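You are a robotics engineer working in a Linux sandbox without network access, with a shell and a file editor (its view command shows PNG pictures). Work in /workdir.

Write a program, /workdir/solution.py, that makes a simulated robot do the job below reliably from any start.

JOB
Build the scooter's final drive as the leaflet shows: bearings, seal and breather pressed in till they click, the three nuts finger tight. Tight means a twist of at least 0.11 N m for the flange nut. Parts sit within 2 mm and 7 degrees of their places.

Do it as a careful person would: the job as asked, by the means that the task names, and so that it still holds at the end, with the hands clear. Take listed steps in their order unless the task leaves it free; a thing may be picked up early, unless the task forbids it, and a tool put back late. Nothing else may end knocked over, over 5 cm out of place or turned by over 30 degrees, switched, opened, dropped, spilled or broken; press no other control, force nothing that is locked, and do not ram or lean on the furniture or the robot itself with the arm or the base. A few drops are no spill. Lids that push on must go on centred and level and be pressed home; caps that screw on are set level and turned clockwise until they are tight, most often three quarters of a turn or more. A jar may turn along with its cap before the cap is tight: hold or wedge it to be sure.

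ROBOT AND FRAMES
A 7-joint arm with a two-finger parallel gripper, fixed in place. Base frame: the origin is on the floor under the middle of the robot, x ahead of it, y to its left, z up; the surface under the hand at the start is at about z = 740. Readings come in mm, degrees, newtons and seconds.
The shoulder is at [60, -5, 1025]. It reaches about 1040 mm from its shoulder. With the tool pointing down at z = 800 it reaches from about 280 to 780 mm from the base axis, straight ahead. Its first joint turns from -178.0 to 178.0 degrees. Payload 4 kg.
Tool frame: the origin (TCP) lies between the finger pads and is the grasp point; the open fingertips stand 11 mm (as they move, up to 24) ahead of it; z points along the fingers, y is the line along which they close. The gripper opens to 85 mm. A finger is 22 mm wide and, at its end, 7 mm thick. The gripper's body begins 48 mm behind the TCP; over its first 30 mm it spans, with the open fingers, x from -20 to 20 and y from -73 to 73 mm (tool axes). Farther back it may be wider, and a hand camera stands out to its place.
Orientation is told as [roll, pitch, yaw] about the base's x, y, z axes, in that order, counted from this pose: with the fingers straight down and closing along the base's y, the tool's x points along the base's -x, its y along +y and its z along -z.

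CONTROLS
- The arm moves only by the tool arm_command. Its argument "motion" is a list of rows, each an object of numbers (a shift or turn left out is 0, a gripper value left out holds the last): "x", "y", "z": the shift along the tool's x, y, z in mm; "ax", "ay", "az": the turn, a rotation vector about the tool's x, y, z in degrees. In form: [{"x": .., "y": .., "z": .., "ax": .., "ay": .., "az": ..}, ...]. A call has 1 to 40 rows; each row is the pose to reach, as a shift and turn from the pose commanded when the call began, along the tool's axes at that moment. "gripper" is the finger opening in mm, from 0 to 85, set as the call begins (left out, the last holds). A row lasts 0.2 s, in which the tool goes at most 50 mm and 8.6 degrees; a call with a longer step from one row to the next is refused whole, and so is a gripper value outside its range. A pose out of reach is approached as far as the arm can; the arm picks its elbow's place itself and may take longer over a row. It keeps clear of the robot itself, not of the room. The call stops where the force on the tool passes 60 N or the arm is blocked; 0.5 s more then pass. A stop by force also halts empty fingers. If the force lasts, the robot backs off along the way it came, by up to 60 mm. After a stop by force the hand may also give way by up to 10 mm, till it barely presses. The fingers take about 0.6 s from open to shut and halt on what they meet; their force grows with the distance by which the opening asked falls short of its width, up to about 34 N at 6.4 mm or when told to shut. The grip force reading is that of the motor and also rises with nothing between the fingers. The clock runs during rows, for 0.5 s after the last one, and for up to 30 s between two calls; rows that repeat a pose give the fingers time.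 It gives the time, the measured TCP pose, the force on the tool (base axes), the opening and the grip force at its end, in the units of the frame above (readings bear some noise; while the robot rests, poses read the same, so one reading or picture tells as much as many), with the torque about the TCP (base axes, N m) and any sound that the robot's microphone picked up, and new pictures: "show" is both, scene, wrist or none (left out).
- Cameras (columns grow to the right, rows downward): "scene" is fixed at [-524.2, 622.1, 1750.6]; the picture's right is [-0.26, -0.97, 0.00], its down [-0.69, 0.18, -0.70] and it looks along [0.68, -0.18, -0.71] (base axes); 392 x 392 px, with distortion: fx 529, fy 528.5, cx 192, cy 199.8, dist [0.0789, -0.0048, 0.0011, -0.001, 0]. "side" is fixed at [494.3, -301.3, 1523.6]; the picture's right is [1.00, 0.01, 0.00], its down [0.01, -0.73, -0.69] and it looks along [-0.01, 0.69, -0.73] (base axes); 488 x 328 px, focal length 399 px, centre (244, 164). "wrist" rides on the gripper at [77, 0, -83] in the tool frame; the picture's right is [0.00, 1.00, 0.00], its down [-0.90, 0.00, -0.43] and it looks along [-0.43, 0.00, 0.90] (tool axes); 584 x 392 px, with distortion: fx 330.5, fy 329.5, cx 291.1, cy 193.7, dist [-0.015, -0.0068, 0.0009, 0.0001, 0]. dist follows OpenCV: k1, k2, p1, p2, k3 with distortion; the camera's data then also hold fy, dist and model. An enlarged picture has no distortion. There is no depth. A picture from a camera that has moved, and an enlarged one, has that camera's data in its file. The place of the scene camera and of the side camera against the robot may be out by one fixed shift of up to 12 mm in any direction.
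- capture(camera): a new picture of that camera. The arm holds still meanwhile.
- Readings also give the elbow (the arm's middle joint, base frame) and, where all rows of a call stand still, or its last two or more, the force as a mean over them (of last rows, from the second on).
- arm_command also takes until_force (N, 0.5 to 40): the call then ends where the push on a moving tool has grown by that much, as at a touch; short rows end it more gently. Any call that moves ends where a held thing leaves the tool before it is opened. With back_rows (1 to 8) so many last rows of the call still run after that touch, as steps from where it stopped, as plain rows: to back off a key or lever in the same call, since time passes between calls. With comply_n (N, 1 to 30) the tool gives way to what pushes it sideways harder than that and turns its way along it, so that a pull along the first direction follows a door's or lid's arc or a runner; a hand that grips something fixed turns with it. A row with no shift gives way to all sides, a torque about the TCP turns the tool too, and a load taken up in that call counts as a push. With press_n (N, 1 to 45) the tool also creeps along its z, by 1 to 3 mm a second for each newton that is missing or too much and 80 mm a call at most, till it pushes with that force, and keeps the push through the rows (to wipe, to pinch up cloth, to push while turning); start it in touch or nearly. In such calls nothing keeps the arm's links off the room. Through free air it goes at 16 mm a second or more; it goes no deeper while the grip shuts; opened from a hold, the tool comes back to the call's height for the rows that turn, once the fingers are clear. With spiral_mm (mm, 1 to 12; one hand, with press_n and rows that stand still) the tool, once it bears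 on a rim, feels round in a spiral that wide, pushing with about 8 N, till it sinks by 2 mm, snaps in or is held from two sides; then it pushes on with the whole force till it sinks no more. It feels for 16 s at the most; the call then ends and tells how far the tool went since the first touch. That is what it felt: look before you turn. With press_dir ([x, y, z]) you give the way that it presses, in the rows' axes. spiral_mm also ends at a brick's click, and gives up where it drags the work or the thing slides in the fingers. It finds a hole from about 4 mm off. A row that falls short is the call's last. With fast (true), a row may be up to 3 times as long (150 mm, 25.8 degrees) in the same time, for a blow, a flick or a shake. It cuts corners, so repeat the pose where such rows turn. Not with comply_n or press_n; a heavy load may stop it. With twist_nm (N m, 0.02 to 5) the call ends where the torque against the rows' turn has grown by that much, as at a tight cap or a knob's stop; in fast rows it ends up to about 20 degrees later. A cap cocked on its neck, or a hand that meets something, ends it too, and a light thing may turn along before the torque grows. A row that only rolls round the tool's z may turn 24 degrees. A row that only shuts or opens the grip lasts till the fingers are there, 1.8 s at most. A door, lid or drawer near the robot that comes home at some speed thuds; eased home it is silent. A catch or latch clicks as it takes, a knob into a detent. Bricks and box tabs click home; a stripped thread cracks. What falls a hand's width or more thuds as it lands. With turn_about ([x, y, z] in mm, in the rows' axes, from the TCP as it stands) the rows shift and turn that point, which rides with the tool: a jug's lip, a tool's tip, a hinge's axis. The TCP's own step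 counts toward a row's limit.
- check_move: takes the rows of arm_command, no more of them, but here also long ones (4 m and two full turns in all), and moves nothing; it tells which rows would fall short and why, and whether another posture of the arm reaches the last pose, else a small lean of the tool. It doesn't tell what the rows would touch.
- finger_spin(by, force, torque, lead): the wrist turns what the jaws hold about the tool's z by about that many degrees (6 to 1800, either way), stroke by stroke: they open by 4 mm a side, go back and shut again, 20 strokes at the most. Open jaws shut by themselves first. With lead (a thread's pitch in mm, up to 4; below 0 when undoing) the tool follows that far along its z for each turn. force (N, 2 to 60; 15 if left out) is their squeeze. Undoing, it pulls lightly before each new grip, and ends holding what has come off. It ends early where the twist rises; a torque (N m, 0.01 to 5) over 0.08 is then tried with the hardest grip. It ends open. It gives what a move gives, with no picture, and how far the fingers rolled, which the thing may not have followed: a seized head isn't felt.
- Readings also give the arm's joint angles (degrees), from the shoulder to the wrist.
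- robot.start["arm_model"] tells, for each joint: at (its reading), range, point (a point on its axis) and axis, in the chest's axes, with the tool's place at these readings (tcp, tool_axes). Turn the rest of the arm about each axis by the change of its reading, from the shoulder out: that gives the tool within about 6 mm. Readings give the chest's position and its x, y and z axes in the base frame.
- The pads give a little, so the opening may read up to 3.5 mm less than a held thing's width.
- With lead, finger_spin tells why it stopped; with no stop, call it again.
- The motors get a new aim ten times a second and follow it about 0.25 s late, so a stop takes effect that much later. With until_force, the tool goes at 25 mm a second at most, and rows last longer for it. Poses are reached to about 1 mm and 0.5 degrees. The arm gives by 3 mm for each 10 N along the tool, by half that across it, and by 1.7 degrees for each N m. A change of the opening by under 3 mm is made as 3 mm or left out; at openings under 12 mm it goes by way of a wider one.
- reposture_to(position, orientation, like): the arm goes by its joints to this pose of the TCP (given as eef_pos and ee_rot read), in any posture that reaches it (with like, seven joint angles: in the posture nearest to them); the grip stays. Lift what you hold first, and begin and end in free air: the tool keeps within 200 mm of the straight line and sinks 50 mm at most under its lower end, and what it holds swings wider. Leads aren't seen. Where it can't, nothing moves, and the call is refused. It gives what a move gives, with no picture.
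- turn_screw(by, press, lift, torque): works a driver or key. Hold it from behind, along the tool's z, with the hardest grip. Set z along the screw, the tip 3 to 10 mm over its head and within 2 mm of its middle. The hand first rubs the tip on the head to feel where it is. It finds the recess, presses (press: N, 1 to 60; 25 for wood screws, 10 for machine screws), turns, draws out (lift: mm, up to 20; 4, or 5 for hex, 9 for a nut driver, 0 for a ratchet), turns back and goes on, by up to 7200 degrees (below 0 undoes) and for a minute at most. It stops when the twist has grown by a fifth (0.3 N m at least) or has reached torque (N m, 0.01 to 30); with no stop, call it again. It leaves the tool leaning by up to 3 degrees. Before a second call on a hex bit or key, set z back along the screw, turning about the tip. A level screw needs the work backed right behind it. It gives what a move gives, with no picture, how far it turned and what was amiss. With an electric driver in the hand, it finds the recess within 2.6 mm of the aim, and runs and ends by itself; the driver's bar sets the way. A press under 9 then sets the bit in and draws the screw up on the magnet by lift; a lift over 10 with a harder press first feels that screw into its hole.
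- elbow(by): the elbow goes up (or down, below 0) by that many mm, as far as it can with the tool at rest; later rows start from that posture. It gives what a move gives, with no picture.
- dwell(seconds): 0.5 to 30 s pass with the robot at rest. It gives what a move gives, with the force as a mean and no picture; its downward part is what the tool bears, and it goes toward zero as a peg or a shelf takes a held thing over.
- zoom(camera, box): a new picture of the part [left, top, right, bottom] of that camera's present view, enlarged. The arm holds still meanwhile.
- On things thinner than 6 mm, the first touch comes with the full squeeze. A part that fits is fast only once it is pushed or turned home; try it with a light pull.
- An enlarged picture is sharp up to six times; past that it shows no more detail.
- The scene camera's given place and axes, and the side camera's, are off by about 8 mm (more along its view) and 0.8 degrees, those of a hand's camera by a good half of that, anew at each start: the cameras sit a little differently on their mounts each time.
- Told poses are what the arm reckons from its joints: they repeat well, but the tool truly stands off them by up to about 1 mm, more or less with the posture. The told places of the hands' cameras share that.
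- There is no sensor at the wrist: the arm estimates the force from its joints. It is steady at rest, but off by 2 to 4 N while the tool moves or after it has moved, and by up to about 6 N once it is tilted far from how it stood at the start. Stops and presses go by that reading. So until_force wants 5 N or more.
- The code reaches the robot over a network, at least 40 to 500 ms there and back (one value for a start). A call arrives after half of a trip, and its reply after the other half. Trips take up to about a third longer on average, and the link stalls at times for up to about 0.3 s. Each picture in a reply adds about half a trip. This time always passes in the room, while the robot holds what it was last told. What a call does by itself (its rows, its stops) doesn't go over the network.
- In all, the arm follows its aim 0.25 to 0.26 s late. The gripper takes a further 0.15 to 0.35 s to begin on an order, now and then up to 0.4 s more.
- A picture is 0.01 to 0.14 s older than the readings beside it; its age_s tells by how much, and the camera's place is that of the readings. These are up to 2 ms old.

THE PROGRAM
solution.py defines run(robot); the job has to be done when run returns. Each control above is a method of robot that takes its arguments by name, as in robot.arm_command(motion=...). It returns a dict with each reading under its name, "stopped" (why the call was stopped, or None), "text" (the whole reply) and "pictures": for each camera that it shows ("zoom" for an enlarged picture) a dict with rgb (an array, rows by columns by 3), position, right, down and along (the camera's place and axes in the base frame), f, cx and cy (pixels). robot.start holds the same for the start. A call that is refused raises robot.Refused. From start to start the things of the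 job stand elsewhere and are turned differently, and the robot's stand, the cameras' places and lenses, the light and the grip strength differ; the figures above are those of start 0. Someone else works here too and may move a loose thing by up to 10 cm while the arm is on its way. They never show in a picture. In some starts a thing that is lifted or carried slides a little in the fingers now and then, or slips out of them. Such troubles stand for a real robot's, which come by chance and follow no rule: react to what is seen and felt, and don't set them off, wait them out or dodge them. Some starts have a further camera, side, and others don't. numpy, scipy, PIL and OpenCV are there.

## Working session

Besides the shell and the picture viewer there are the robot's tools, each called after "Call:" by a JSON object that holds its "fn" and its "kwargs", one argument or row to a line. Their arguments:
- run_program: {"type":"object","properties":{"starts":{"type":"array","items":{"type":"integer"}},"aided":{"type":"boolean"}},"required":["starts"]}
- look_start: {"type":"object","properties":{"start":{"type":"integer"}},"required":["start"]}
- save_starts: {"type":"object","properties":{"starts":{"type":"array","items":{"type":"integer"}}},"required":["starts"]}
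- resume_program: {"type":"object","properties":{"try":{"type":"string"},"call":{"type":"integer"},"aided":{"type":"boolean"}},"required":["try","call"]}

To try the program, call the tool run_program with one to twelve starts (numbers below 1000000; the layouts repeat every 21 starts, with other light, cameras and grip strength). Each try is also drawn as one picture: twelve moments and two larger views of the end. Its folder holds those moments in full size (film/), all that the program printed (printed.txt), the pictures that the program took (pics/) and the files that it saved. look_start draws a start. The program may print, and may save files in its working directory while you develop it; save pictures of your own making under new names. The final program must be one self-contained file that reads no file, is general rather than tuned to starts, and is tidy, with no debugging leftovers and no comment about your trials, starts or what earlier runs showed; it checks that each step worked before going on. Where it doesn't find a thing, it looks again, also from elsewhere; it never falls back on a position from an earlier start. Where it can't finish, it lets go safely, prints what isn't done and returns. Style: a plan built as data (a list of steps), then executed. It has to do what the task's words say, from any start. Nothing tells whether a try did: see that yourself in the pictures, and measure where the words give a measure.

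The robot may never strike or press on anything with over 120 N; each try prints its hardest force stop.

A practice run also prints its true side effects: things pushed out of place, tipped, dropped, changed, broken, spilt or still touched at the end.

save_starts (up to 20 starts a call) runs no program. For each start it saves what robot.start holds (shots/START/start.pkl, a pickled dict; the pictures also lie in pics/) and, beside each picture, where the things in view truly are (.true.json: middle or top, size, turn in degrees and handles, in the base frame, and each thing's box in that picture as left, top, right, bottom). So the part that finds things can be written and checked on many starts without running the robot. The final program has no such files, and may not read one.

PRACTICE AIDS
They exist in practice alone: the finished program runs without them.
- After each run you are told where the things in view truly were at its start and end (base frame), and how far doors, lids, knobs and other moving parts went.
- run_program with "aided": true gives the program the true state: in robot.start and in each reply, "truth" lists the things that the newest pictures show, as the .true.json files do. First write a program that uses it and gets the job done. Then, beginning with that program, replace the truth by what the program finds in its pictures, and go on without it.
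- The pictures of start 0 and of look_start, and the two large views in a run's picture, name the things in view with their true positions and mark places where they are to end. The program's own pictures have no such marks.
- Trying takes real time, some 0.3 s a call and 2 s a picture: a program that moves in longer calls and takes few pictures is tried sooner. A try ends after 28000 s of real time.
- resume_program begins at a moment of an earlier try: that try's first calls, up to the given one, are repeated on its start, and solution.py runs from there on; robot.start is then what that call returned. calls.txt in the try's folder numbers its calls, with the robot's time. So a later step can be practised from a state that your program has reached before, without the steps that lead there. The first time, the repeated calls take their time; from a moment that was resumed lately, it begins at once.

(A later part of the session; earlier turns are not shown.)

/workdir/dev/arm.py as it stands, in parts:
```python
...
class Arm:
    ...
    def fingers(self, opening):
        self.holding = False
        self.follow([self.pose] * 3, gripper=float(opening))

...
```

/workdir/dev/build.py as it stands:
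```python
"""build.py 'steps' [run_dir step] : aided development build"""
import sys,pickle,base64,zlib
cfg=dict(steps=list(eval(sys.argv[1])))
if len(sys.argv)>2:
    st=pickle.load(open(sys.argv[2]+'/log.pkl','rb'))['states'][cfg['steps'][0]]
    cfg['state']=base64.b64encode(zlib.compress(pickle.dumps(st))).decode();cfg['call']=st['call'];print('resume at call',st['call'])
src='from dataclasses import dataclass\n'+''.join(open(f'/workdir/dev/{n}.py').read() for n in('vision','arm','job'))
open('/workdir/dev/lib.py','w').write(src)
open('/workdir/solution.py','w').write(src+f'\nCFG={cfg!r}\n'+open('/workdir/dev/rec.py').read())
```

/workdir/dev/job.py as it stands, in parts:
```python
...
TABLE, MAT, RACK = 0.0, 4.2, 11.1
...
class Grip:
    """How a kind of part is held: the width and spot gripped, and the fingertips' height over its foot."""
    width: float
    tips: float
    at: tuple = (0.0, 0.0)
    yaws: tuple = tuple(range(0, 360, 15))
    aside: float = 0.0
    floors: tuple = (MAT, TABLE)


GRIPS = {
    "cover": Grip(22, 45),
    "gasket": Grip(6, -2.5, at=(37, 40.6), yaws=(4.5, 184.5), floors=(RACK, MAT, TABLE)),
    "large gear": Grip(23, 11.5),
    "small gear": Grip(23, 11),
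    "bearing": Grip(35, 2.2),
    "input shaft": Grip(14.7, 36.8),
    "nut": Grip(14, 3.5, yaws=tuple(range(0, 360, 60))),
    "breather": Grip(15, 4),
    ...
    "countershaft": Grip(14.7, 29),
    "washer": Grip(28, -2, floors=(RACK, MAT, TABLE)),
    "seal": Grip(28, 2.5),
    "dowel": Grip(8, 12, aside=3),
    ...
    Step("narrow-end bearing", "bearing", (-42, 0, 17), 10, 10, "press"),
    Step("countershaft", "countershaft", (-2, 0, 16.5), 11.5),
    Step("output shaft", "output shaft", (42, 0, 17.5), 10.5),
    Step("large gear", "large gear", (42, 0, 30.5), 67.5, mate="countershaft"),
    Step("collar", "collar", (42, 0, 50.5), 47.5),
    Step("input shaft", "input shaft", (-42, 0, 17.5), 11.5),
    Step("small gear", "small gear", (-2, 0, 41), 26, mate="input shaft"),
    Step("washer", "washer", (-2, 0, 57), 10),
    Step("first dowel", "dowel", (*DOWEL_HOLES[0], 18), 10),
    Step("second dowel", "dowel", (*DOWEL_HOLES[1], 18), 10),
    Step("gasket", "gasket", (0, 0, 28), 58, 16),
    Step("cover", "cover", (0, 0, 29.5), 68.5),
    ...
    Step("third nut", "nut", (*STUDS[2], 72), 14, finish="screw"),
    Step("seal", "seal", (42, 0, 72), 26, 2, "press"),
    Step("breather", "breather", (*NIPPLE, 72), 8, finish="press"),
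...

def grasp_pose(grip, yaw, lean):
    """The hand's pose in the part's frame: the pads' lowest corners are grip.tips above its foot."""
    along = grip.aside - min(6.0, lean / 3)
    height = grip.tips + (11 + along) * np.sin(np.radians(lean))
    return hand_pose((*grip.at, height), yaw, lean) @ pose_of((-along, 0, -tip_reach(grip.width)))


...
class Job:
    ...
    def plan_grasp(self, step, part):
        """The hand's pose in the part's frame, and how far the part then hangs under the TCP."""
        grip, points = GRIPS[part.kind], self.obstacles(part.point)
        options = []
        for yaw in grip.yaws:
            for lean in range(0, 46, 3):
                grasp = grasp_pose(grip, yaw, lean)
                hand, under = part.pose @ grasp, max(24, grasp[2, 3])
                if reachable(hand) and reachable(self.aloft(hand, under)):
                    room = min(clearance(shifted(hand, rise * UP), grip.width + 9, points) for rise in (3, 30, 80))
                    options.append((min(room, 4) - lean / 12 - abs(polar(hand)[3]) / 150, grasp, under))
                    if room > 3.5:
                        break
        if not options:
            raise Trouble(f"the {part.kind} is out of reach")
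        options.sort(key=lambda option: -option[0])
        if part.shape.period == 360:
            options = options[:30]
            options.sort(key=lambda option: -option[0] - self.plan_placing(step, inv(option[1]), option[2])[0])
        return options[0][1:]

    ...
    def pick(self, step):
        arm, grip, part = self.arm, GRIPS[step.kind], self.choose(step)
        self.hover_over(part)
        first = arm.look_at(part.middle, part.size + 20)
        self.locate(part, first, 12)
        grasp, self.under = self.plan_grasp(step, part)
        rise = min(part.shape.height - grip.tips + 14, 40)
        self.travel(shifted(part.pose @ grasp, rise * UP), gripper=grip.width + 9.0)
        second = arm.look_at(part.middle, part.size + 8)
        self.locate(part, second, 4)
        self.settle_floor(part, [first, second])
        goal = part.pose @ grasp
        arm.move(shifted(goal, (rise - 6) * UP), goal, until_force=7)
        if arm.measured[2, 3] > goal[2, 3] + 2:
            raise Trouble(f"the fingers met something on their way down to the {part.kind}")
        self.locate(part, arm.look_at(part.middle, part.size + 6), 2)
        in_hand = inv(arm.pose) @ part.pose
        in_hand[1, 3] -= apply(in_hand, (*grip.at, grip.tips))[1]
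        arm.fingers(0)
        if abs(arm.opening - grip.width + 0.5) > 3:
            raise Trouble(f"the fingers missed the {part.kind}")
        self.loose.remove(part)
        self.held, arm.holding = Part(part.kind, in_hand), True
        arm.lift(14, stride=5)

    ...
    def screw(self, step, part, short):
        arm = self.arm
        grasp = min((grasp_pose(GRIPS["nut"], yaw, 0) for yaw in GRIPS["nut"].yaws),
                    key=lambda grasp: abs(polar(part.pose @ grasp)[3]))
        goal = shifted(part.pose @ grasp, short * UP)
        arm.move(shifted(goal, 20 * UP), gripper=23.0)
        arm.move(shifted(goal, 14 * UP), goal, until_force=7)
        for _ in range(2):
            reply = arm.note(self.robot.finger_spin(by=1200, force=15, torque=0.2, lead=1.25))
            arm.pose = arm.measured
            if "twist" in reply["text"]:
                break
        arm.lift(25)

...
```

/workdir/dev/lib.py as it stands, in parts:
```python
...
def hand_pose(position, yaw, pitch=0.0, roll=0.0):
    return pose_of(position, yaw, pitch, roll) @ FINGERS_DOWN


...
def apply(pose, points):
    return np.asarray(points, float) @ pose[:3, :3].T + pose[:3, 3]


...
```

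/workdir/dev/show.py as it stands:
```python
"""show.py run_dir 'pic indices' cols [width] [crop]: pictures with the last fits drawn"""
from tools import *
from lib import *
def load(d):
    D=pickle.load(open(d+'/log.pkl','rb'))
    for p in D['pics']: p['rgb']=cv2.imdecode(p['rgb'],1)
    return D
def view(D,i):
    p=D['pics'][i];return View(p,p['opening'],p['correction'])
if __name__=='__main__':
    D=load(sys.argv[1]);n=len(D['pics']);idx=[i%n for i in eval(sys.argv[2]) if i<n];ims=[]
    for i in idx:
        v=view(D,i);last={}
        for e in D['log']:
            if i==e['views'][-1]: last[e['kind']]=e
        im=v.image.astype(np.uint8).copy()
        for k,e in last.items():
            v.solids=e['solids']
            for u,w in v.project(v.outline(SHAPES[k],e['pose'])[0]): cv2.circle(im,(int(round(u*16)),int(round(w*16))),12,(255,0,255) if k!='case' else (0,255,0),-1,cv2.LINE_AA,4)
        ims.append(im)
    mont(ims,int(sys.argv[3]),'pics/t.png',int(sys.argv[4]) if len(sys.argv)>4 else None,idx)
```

View /workdir/pics/t.png

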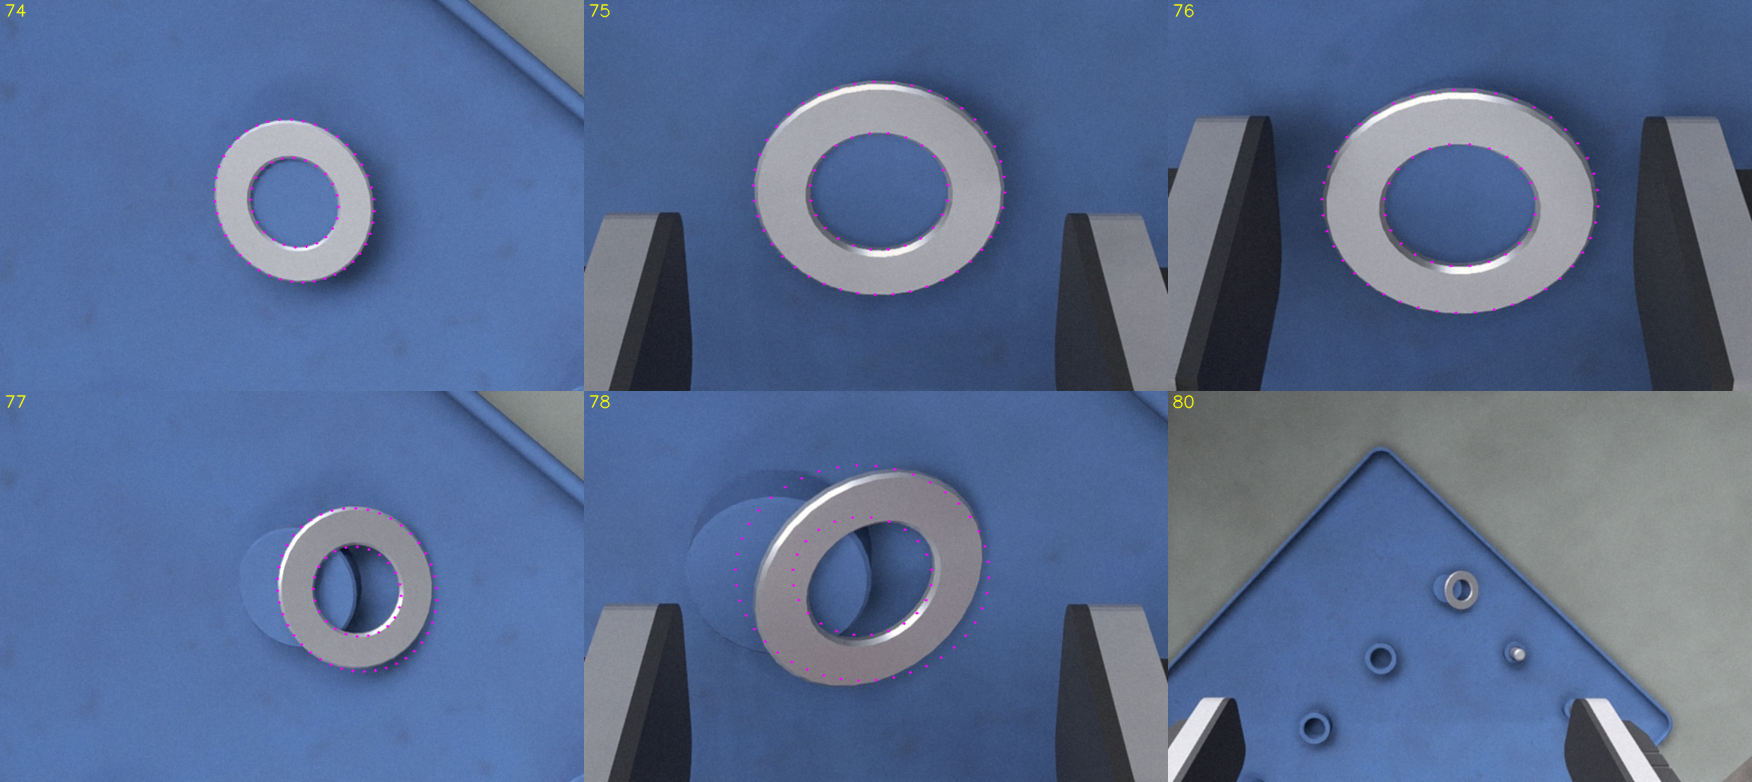

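```bash
cd /workdir && python3 - <<'E'
import re
p='dev/job.py';s=open(p).read()
s=s.replace('''    floors: tuple = (MAT, TABLE)


GRIPS''','''    floors: tuple = (MAT, TABLE)
    squeeze: float = 85.0


GRIPS''')
s=s.replace('Grip(6, -2.5, at=(37, 40.6), yaws=(4.5, 184.5), floors=(RACK, MAT, TABLE))','Grip(6, -5, at=(37, 40.6), yaws=(4.5, 184.5), floors=(RACK, MAT, TABLE), squeeze=3.5)')
s=s.replace('Grip(28, -2, floors=(RACK, MAT, TABLE))','Grip(28, -5.3, floors=(RACK, MAT, TABLE), squeeze=4)')
s=s.replace('"seal": Grip(28, 2.5)','"seal": Grip(28, 1.2, squeeze=3.5)')
s=s.replace('(-2, 0, 16.5), 11.5','(-2, 0, 17.3), 10.7').replace('(42, 0, 50.5), 47.5','(42, 0, 51), 47').replace('(-2, 0, 41), 26','(-2, 0, 42), 26').replace('(-2, 0, 57), 10)','(-2, 0, 58), 10, 2)')
s=s.replace('(0, 0, 28), 58, 16)','(0, 0, 28), 58, 19)').replace('(42, 0, 72), 26, 2, "press"','(42, 0, 72), 26, 3.5, "press"')
s=s.replace('''        arm.fingers(0)
        if abs''','''        arm.fingers(max(0, grip.width - grip.squeeze))
        if abs''')
open(p,'w').write(s)
E
python3 dev/build.py "range(9,19)" runs/011_start1; sed -n 195,204p runs/011_start1/calls.txt | cut -c1-200
```

```text
resume at call 201
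195 327.3 s arm_command
196 327.5 s zoom
197 330.2 s arm_command
198 331.3 s arm_command
199 333.0 s arm_command
200 334.2 s arm_command
201 334.5 s zoom
202 339.0 s arm_command
203 339.2 s zoom
204 341.4 s arm_command
```

Call:
{"fn": "resume_program", "kwargs": {
  "try": "011_start1",
  "call": 201
}}

```text
start 1: the program ran to its end; ended at 459 s after 72 calls; force stops 0; side effects: gb tray b is still touched; picture: runs/012_start1/film.png
truly, at the start (base frame, mm): gear case on its stand middle [393.0, -414.0, 783.0], turned -136.0 degrees; dark countershaft middle [208.0, -528.0, 770.0], turned -131.0 degrees; long output shaft middle [162.0, -581.0, 785.0], turned -131.0 degrees; golden input shaft middle [117.0, -634.0, 770.0], turned -131.0 degrees; large final gear middle [122.0, -472.0, 754.0], turned -131.0 degrees; smaller counter gear middle [37.0, -519.0, 752.0], turned -85.0 degrees; bronze collar middle [303.0, -634.0, 744.0], turned 129.0 degrees; countershaft washer middle [71.0, -688.0, 752.0], turned -131.0 degrees; case dowel middle [19.0, -643.0, 755.0], turned -131.0 degrees; case dowel middle [-26.0, -605.0, 755.0], turned -131.0 degrees; green case gasket middle [473.0, -122.0, 752.0], turned -131.0 degrees; gear case cover middle [583.0, -219.0, 774.0], turned -131.0 degrees; ball bearing middle [220.0, -779.0, 745.0], turned 78.0 degrees; ball bearing middle [226.0, -600.0, 749.0], turned 157.0 degrees; ball bearing middle [168.0, -679.0, 749.0], turned -131.0 degrees; flange nut middle [702.0, -142.0, 750.0], turned -131.0 degrees
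truly, at the end (base frame, mm): gear case on its stand middle [393.0, -414.0, 783.0], turned -136.0 degrees; dark countershaft middle [394.0, -413.0, 783.0], turned -104.0 degrees; long output shaft middle [363.0, -444.0, 798.0], turned -116.0 degrees; golden input shaft middle [423.0, -385.0, 783.0], turned -135.0 degrees; large final gear middle [363.0, -444.0, 781.0], turned -108.0 degrees; smaller counter gear middle [394.0, -413.0, 790.0], turned -91.0 degrees; bronze collar middle [363.0, -443.0, 795.0], turned 144.0 degrees; countershaft washer middle [394.0, -413.0, 799.0], turned -129.0 degrees; green case gasket middle [473.0, -122.0, 751.0], turned -131.0 degrees; gear case cover middle [583.0, -219.0, 774.0], turned -131.0 degrees; ball bearing middle [363.0, -443.0, 763.0], turned 114.0 degrees; ball bearing middle [423.0, -385.0, 763.0], turned -116.0 degrees; ball bearing middle [394.0, -412.0, 763.0], turned -153.0 degrees; flange nut middle [702.0, -142.0, 750.0], turned -131.0 degrees; flange nut middle [661.0, -106.0, 750.0], turned -131.0 degrees; flange nut middle [619.0, -69.0, 750.0], turned -131.0 degrees
END 12 Trouble('the fingers met something on their way down to the gasket')
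```

```bash
cd /workdir; cut -c1-230 runs/012_start1/trace.txt | grep -v "fit.*\[[0-9]*, [0-9]*\]" | head -130
```

```text
=== step 9 washer from call 201
202 arm 17 {'gripper': 70.0} t 338.8 [29.6, -642.8, 876.8] [0.3, 0.1, 87.2] F [0.0, -0.3, 0.2] w 70.0 0.0 
203 zoom pic 0
   fit washer [0] [  70.78 -688.96  751.94] d [-0.18  0.13 -0.  ] yaw 0.0 tilt 0.0 q 0.99
204 arm 6 {'gripper': 37.0} t 341.1 [71.8, -688.3, 790.6] [-0.1, -0.3, 90.2] F [-0.1, -0.6, 0.8] w 37.1 0.0 
205 zoom pic 1
   fit washer [1] [  71.81 -689.2   751.94] d [ 0.02  0.25 -0.  ] yaw 0.1 tilt 0.0 q 0.99
   fit washer [1] [  71.79 -689.2   751.94] d [ 0.24 -0.08 -0.  ] yaw 0.1 tilt 0.0 q 0.99
206 arm 3 {'until_force': 7} t 343.4 [72.5, -689.5, 770.7] [-0.1, -0.2, 90.2] F [-1.0, -1.6, 0.7] w 37.1 0.1 
207 zoom pic 2
   fit washer [2] [  71.72 -689.18  751.94] d [-0.07  0.03 -0.  ] yaw -0.0 tilt 0.0 q 0.99
208 arm 3 {'gripper': 24.0} t 345.6 [72.5, -689.6, 771.1] [-0.1, -0.2, 90.2] F [-0.9, -1.7, 0.8] w 27.5 13.9 
209 arm 4 {} t 347.1 [71.5, -689.6, 785.2] [-0.1, -0.2, 90.2] F [0.2, -0.2, 0.4] w 27.5 13.7 
210 arm 18 {} t 351.5 [397.0, -414.2, 875.2] [-0.4, 0.0, 89.5] F [-0.7, -1.2, 0.3] w 27.5 13.9 
211 zoom pic 3
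   fit washer [3] [ 397.37 -413.18  856.36] d [ 0.36 -0.22 -0.  ] yaw -0.7 tilt 0.4 q 0.84
   fit case [3] [ 393.65 -414.28  740.84] d [-0.11  0.04  0.  ] yaw -135.8 tilt 0.0 q 0.81
212 arm 4 {} t 353.6 [394.3, -414.3, 832.2] [0.1, 0.1, 89.5] F [-0.5, -1.4, 1.1] w 27.5 14.3 
213 zoom pic 4
   fit washer [4] [ 394.56 -413.    813.27] d [ 0.04 -0.01  0.  ] yaw -0.8 tilt 0.3 q 0.78
   fit case [4] [ 393.68 -414.09  740.84] d [ 0.03 -0.31  0.  ] yaw -135.8 tilt 0.0 q 0.85
214 arm 3 {'until_force': 10} t 355.6 [394.8, -413.9, 820.1] [0.1, -0.4, 90.0] F [0.0, -0.9, 1.4] w 27.5 13.8 
# washer worth 3.2 short 2.6 [0.0, -0.9, 1.4]
215 arm 2 {} t 356.7 [395.1, -414.3, 821.2] [0.1, -0.4, 90.0] F [-0.4, -1.3, 0.6] w 27.5 13.2 
216 arm 3 {'gripper': 34.0} t 358.4 [395.1, -414.3, 821.2] [0.1, -0.4, 90.0] F [-0.7, -1.0, 0.7] w 34.3 0.2 
217 arm 4 {} t 359.9 [394.3, -414.2, 842.8] [0.1, -0.4, 90.0] F [-0.3, -0.9, 0.8] w 34.3 0.1 
218 zoom pic 5
   fit washer [5] [ 395.12 -412.69  797.91] d [ 0.   -0.    0.07] yaw -0.6 tilt 0.0 q 0.83
#   sits [-2.   0.  57.1] tilt 0.0 match [0.83]
=== step 10 first dowel from call 218
219 arm 18 {'gripper': 70.0} t 364.7 [-18.7, -594.9, 872.4] [0.1, -0.3, 82.3] F [0.0, -1.6, -0.3] w 70.4 0.1 
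220 zoom pic 6
   fit dowel [6] [  19.77 -644.5   745.04] d [-0.1   0.18  0.  ] yaw 0.0 tilt 0.0 q 0.85
221 arm 6 {'gripper': 17.0} t 367.0 [20.5, -641.7, 805.9] [-0.4, 0.1, 90.0] F [0.5, -2.2, 0.5] w 16.7 0.0 
222 zoom pic 7
   fit dowel [7] [  19.75 -644.42  745.04] d [-0.02  0.08  0.  ] yaw 0.0 tilt 0.0 q 0.84
   fit dowel [7] [  19.75 -644.42  745.04] d [-0.    0.05  0.  ] yaw 0.0 tilt 0.0 q 0.84
223 arm 3 {'until_force': 7} t 369.4 [20.1, -641.0, 781.4] [0.1, 0.1, 90.0] F [-1.0, -1.3, 0.9] w 16.7 0.2 
224 zoom pic 8
   fit dowel [8] [  20.02 -644.29  745.04] d [-0.23  0.13  0.  ] yaw 0.0 tilt 0.0 q 0.82
225 arm 3 {'gripper': 0.0} t 371.6 [20.1, -641.1, 781.6] [0.2, 0.1, 90.0] F [-1.0, -1.3, 1.1] w 8.2 36.5 
226 arm 4 {} t 373.1 [20.2, -641.3, 796.0] [0.2, 0.2, 90.0] F [-0.1, -1.6, 0.0] w 8.2 36.7 
227 arm 20 {} t 377.9 [24.0, -576.8, 887.7] [0.5, 0.2, -45.2] F [-0.4, -0.8, 1.3] w 8.2 36.2 
228 arm 15 {} t 381.6 [440.6, -425.3, 889.7] [0.7, 0.2, -15.9] F [-0.4, -1.2, 1.9] w 8.2 37.0 
229 zoom pic 9
   fit dowel [9] [ 436.56 -424.24  853.24] d [-0.3   0.17 -0.  ] yaw -105.9 tilt 0.4 q 0.34
   fit case [9] [ 393.48 -414.14  740.84] d [-0.2  -0.05 -0.  ] yaw -135.7 tilt 0.0 q 0.81
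230 arm 5 {} t 383.9 [440.5, -424.6, 810.3] [0.2, 0.1, -15.9] F [-0.3, -1.2, 1.5] w 8.2 36.9 
231 zoom pic 10
   fit dowel [10] [ 436.72 -424.05  774.07] d [-0.01  0.07 -0.  ] yaw -105.9 tilt 0.0 q 0.42
   fit case [10] [ 393.35 -414.42  740.84] d [ 0.37  0.22 -0.  ] yaw -135.7 tilt 0.0 q 0.70
232 arm 3 {'until_force': 10} t 386.2 [439.9, -425.0, 794.3] [0.2, 0.1, -15.4] F [-1.0, -0.3, 5.4] w 8.2 36.2 
# first dowel worth 4.0 short -0.6 [-1.0, -0.3, 5.4]
233 arm 2 {} t 387.3 [439.6, -425.0, 795.0] [0.2, 0.1, -15.4] F [0.0, -1.1, 0.4] w 8.2 36.6 
234 arm 3 {'gripper': 14.0} t 389.0 [439.7, -425.0, 795.2] [0.2, 0.1, -15.4] F [0.1, -1.1, 0.5] w 14.3 0.1 
235 arm 4 {} t 390.5 [440.6, -424.9, 818.7] [0.2, 0.1, -15.4] F [-0.8, -0.5, 0.0] w 14.3 0.1 
236 zoom pic 11
   fit dowel [11] [ 436.36 -424.15  757.75] d [ 0.   0.  -0.5] yaw -105.7 tilt 0.2 q 0.58
#   sits [-24.   37.   16.9] tilt 0.2 match [0.58]
=== step 11 second dowel from call 236
237 arm 17 {'gripper': 70.0} t 395.3 [-61.9, -552.6, 874.8] [-0.1, 0.0, 77.5] F [0.1, -1.3, 1.1] w 70.0 0.0 
238 zoom pic 12
   fit dowel [12] [ -25.02 -604.72  740.84] d [-0.35 -0.16  0.  ] yaw -0.0 tilt 0.0 q 0.86
239 arm 5 {'gripper': 17.0} t 397.4 [-24.1, -601.9, 800.3] [-0.2, 0.0, 75.2] F [0.8, -2.8, 1.3] w 16.7 0.0 
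240 zoom pic 13
   fit dowel [13] [ -24.86 -603.13  740.84] d [0.16 0.09 0.  ] yaw 0.0 tilt 0.0 q 0.85
   fit dowel [13] [ -25.6  -605.52  745.04] d [ 0.01 -0.02  0.  ] yaw 0.0 tilt 0.0 q 0.84
241 arm 3 {'until_force': 7} t 399.7 [-24.7, -601.9, 781.7] [0.1, -0.1, 74.8] F [0.0, -1.4, 1.6] w 16.7 0.0 
242 zoom pic 14
   fit dowel [14] [ -25.75 -605.21  745.04] d [-0.15 -0.19  0.  ] yaw 0.0 tilt 0.0 q 0.81
243 arm 3 {'gripper': 0.0} t 401.9 [-24.8, -602.1, 781.2] [0.1, 0.0, 74.8] F [-0.3, -1.8, 1.4] w 8.2 37.3 
244 arm 4 {} t 403.4 [-24.6, -602.7, 795.9] [0.1, 0.0, 74.8] F [-1.0, -1.3, 0.1] w 8.2 36.6 
245 arm 18 {} t 407.7 [354.6, -388.6, 888.2] [0.0, -0.1, 133.9] F [-0.1, -1.2, 1.3] w 8.2 36.9 
246 zoom pic 15
   fit dowel [15] [ 356.09 -390.24  851.04] d [ 0.71  0.58 -0.  ] yaw 59.1 tilt 0.2 q 0.36
   fit case [15] [ 393.79 -414.36  740.84] d [-0.06  0.05  0.  ] yaw -135.7 tilt 0.0 q 0.78
247 arm 5 {} t 410.1 [354.6, -388.6, 810.9] [0.0, -0.1, 133.9] F [0.2, -1.5, 1.4] w 8.2 36.9 
248 zoom pic 16
   fit dowel [16] [ 356.14 -390.15  773.83] d [-0.29  0.17  0.  ] yaw 59.2 tilt 0.2 q 0.47
   fit case [16] [ 393.69 -414.41  740.84] d [-0.1  -0.05  0.  ] yaw -135.8 tilt 0.0 q 0.69
249 arm 3 {'until_force': 10} t 412.2 [355.0, -388.7, 804.0] [0.3, 0.3, 133.9] F [0.1, -0.2, 1.4] w 8.2 36.8 stopped in row 2: FORCE
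# second dowel worth 3.1 short 8.4 [0.1, -0.2, 1.4]
250 arm 2 {} t 413.3 [355.0, -389.0, 804.3] [0.0, -0.1, 133.4] F [0.4, -0.4, 1.2] w 8.2 36.6 
251 arm 3 {'gripper': 14.0} t 415.0 [355.0, -389.0, 804.4] [0.0, -0.1, 133.4] F [0.3, -0.4, 1.3] w 14.3 0.0 
252 arm 4 {} t 416.5 [355.0, -389.9, 828.5] [0.0, -0.1, 133.4] F [-1.1, -1.3, 0.6] w 14.3 0.0 
253 zoom pic 17
   fit dowel [17] [ 356.53 -390.58  757.86] d [-0.   -0.   -0.38] yaw 59.0 tilt 0.1 q 0.67
#   sits [ 10. -43.  17.] tilt 0.1 match [0.67]
=== step 12 gasket from call 253
254 arm 12 {'gripper': 70.0} t 420.1 [417.7, -144.8, 874.8] [0.0, -0.2, 158.1] F [-0.5, -1.2, 1.2] w 70.0 0.0 
255 zoom pic 18
   fit gasket [18] [ 474.68 -121.15  751.94] d [0.05 0.44 0.  ] yaw -131.5 tilt 0.0 q 0.95
256 arm 14 {'gripper': 15.0} t 424.6 [481.7, -176.3, 792.0] [0.2, 0.1, -126.9] F [-1.0, -0.8, 1.4] w 15.0 0.0 
257 zoom pic 19
   fit gasket [19] [ 474.57 -120.59  751.94] d [-0.11  0.06  0.  ] yaw -131.6 tilt 0.0 q 0.95
   fit gasket [19] [ 474.57 -120.6   751.94] d [-0.08  0.46  0.  ] yaw -131.6 tilt 0.0 q 0.95
258 arm 3 {'until_force': 7} t 427.1 [480.7, -174.8, 775.1] [0.1, 0.1, -127.4] F [-0.3, -0.4, 2.2] w 15.0 0.0 stopped in row 3: FORCE
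# gasket the fingers met something on their way down to the gasket
259 arm 14 {'gripper': 70.0} t 430.7 [417.8, -146.1, 874.8] [-0.1, 0.0, 157.8] F [0.6, -1.8, 0.8] w 70.4 0.1 
260 zoom pic 20
   fit gasket [20] [ 474.7  -121.15  751.94] d [0.13 0.45 0.  ] yaw -131.5 tilt 0.0 q 0.96
261 arm 14 {'gripper': 15.0} t 435.2 [481.4, -175.4, 790.9] [0.0, -0.2, -127.0] F [-0.6, -0.7, 1.8] w 15.3 0.0 
262 zoom pic 21
   fit gasket [21] [ 474.58 -120.57  751.94] d [-0.12  0.08  0.  ] yaw -131.6 tilt 0.0 q 0.95
   fit gasket [21] [ 474.58 -120.57  751.94] d [-0.07  0.46  0.  ] yaw -131.6 tilt 0.0 q 0.95
263 arm 3 {'until_force': 7} t 437.9 [482.0, -175.4, 775.2] [-0.2, 0.2, -127.0] F [-0.7, -0.4, 2.5] w 15.0 0.0 stopped in row 3: FORCE
# gasket the fingers met something on their way down to the gasket
264 arm 14 {'gripper': 70.0} t 441.4 [418.0, -145.9, 874.2] [-0.1, 0.1, 157.8] F [0.1, -0.7, 0.4] w 70.0 0.1 
265 zoom pic 22
   fit gasket [22] [ 474.62 -120.91  751.94] d [0.04 0.16 0.  ] yaw -131.5 tilt 0.0 q 0.95
266 arm 14 {'gripper': 15.0} t 446.0 [480.5, -175.6, 791.4] [0.1, -0.1, -127.2] F [-0.6, -1.0, 1.8] w 15.3 0.1 
267 zoom pic 23
   fit gasket [23] [ 474.36 -120.62  751.94] d [-0.26 -0.21  0.  ] yaw -131.6 tilt 0.0 q 0.95
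   fit gasket [23] [ 474.37 -120.62  751.94] d [-0.17  0.22  0.  ] yaw -131.6 tilt 0.0 q 0.95
268 arm 3 {'until_force': 7} t 448.5 [481.6, -175.9, 775.2] [-0.1, 0.3, -126.7] F [-0.4, -0.8, 2.5] w 15.3 0.1 stopped in row 3: FORCE
# gasket the fingers met something on their way down to the gasket
269 arm 14 {'gripper': 70.0} t 452.0 [417.9, -145.7, 874.2] [-0.1, 0.2, 157.9] F [0.8, -0.7, 1.1] w 70.0 0.0 
270 zoom pic 24
   fit gasket [24] [ 474.64 -121.26  751.94] d [ 0.27  0.36 -0.  ] yaw -131.5 tilt 0.0 q 0.96
271 arm 14 {'gripper': 15.0} t 456.5 [480.5, -176.2, 791.4] [0.1, 0.0, -127.3] F [0.1, -1.3, 1.7] w 15.0 0.0 
272 zoom pic 25
   fit gasket [25] [ 474.68 -120.47  751.94] d [ 0.04  0.3  -0.  ] yaw -131.6 tilt 0.0 q 0.95
   fit gasket [25] [ 474.67 -120.47  751.94] d [ 0.04  0.72 -0.  ] yaw -131.6 tilt 0.0 q 0.95
273 arm 3 {'until_force': 7} t 459.0 [482.0, -174.6, 775.1] [0.1, 0.0, -127.3] F [0.4, -1.7, 2.9] w 15.0 0.3 stopped in row 3: FORCE
# gasket the fingers met something on their way down to the gasket
# Traceback (most recent call last):
  File "solution.py", line 1220, in run
    job.arm.lift(0.01) if CFG.get('mark') else None; S[k] = state(job); trace("=== step", k, PLAN[k].name, "from call", NCALL[0]); job.do(PLAN[k])
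                                                                                                                                   ~~~~~~^^^^^^^^^
  File "solution.py", line 1144, in do
```

```bash
cd /workdir && python3 dev/show.py runs/012_start1 "[3,4,5,9,10,11,15,16,17,18,19,20]" 3 && cp pics/t.png pics/t1.png
```

```text
(no output)
```

View /workdir/pics/t1.png

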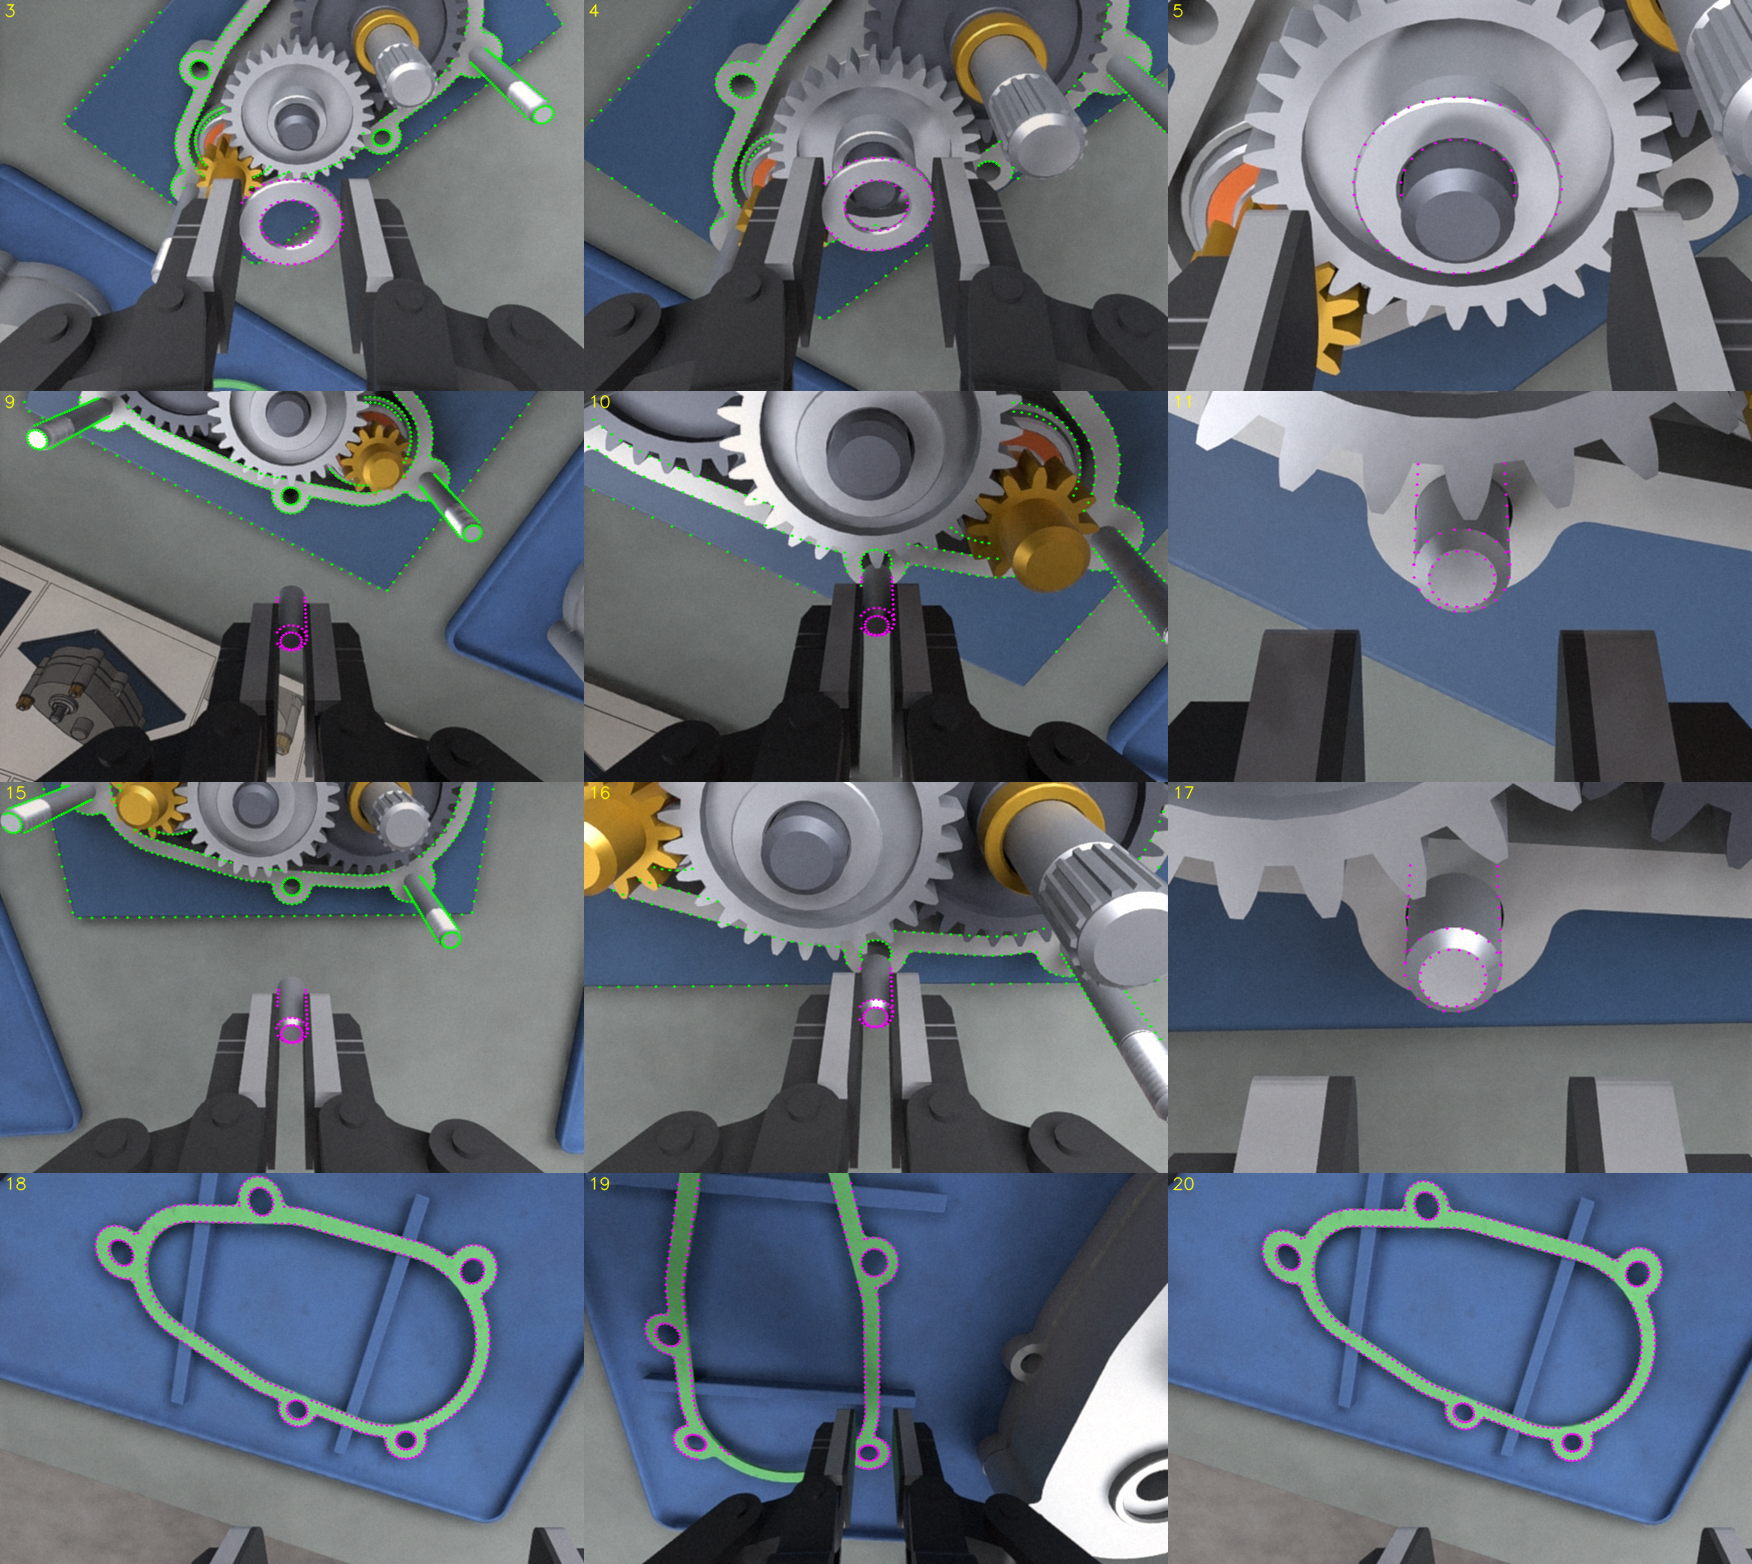

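```bash
cd /workdir && python3 - <<'E'
p='dev/job.py';s=open(p).read()
s=s.replace('''    at: tuple = (0.0, 0.0)
    yaws: tuple = tuple(range(0, 360, 15))
''','''    spots: tuple = tuple((0, 0, yaw) for yaw in range(0, 360, 15))
''')
s=s.replace('Grip(6, -5, at=(37, 40.6), yaws=(4.5, 184.5), floors','Grip(6, -5, spots=((14, 38.9, 4.6), (14, 38.9, 184.6)), floors')
s=s.replace('yaws=tuple(range(0, 360, 60))','spots=tuple((0, 0, yaw) for yaw in range(0, 360, 60))')
s=s.replace('58, 19)','58, 30.5)')
s=s.replace('def grasp_pose(grip, yaw, lean):','def grasp_pose(grip, spot, lean):').replace('hand_pose((*grip.at, height), yaw, lean)','hand_pose((*spot[:2], height), spot[2], lean)')
s=s.replace('''        for yaw in grip.yaws:
            for lean in range(0, 46, 3):
                grasp = grasp_pose(grip, yaw, lean)''','''        for spot in grip.spots:
            for lean in range(0, 46, 3):
                grasp = grasp_pose(grip, spot, lean)''')
s=s.replace("in_hand[1, 3] -= apply(in_hand, (*grip.at, grip.tips))[1]","in_hand[1, 3] -= (in_hand @ grasp)[1, 3]")
s=s.replace('''(grasp_pose(GRIPS["nut"], yaw, 0) for yaw in GRIPS["nut"].yaws)''','''(grasp_pose(GRIPS["nut"], spot, 0) for spot in GRIPS["nut"].spots)''')
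open(p,'w').write(s)
E
python3 dev/build.py "range(12,19)" runs/012_start1; sed -n 250,256p runs/012_start1/calls.txt | cut -c1-200
```

```text
resume at call 253
250 413.3 s arm_command
251 415.0 s arm_command
252 416.5 s arm_command
253 416.8 s zoom
254 420.1 s arm_command
255 420.3 s zoom
256 424.6 s arm_command
```

Call:
{"fn": "resume_program", "kwargs": {
  "try": "012_start1",
  "call": 253
}}

```text
start 1: the program ran to its end; ended at 642 s after 62 calls; force stops 0; side effects: gb gasket broken; gb nut0 is still touched; picture: runs/013_start1/film.png
truly, at the start (base frame, mm): gear case on its stand middle [393.0, -414.0, 783.0], turned -136.0 degrees; dark countershaft middle [208.0, -528.0, 770.0], turned -131.0 degrees; long output shaft middle [162.0, -581.0, 785.0], turned -131.0 degrees; golden input shaft middle [117.0, -634.0, 770.0], turned -131.0 degrees; large final gear middle [122.0, -472.0, 754.0], turned -131.0 degrees; smaller counter gear middle [37.0, -519.0, 752.0], turned -85.0 degrees; bronze collar middle [303.0, -634.0, 744.0], turned 129.0 degrees; countershaft washer middle [71.0, -688.0, 752.0], turned -131.0 degrees; case dowel middle [19.0, -643.0, 755.0], turned -131.0 degrees; case dowel middle [-26.0, -605.0, 755.0], turned -131.0 degrees; green case gasket middle [473.0, -122.0, 752.0], turned -131.0 degrees; gear case cover middle [583.0, -219.0, 774.0], turned -131.0 degrees; ball bearing middle [220.0, -779.0, 745.0], turned 78.0 degrees; ball bearing middle [226.0, -600.0, 749.0], turned 157.0 degrees; ball bearing middle [168.0, -679.0, 749.0], turned -131.0 degrees; flange nut middle [702.0, -142.0, 750.0], turned -131.0 degrees
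truly, at the end (base frame, mm): gear case on its stand middle [393.0, -414.0, 783.0], turned -136.0 degrees; long output shaft middle [363.0, -444.0, 798.0], turned -116.0 degrees; golden input shaft middle [423.0, -385.0, 783.0], turned -135.0 degrees; large final gear middle [363.0, -444.0, 781.0], turned -108.0 degrees; smaller counter gear middle [394.0, -413.0, 790.0], turned -91.0 degrees; case dowel middle [356.0, -390.0, 768.0], turned -79.0 degrees; green case gasket middle [392.0, -414.0, 769.0], turned -136.0 degrees; gear case cover middle [392.0, -415.0, 799.0], turned -136.0 degrees; ball bearing middle [423.0, -384.0, 763.0], turned -116.0 degrees; flange nut middle [446.0, -362.0, 819.0], turned -67.0 degrees; flange nut middle [661.0, -106.0, 750.0], turned -131.0 degrees; flange nut middle [619.0, -69.0, 750.0], turned -131.0 degrees; oil seal middle [578.0, -33.0, 748.0], turned -131.0 degrees; red breather cap middle [537.0, 3.0, 751.0], turned -131.0 degrees; final drive leaflet middle [590.0, -563.0, 873.0], turned -137.0 degrees; gear cover tray middle [543.0, -156.0, 745.0], turned -131.0 degrees
END 14 Refused('the controller broke the call off; the robot may have moved')
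```

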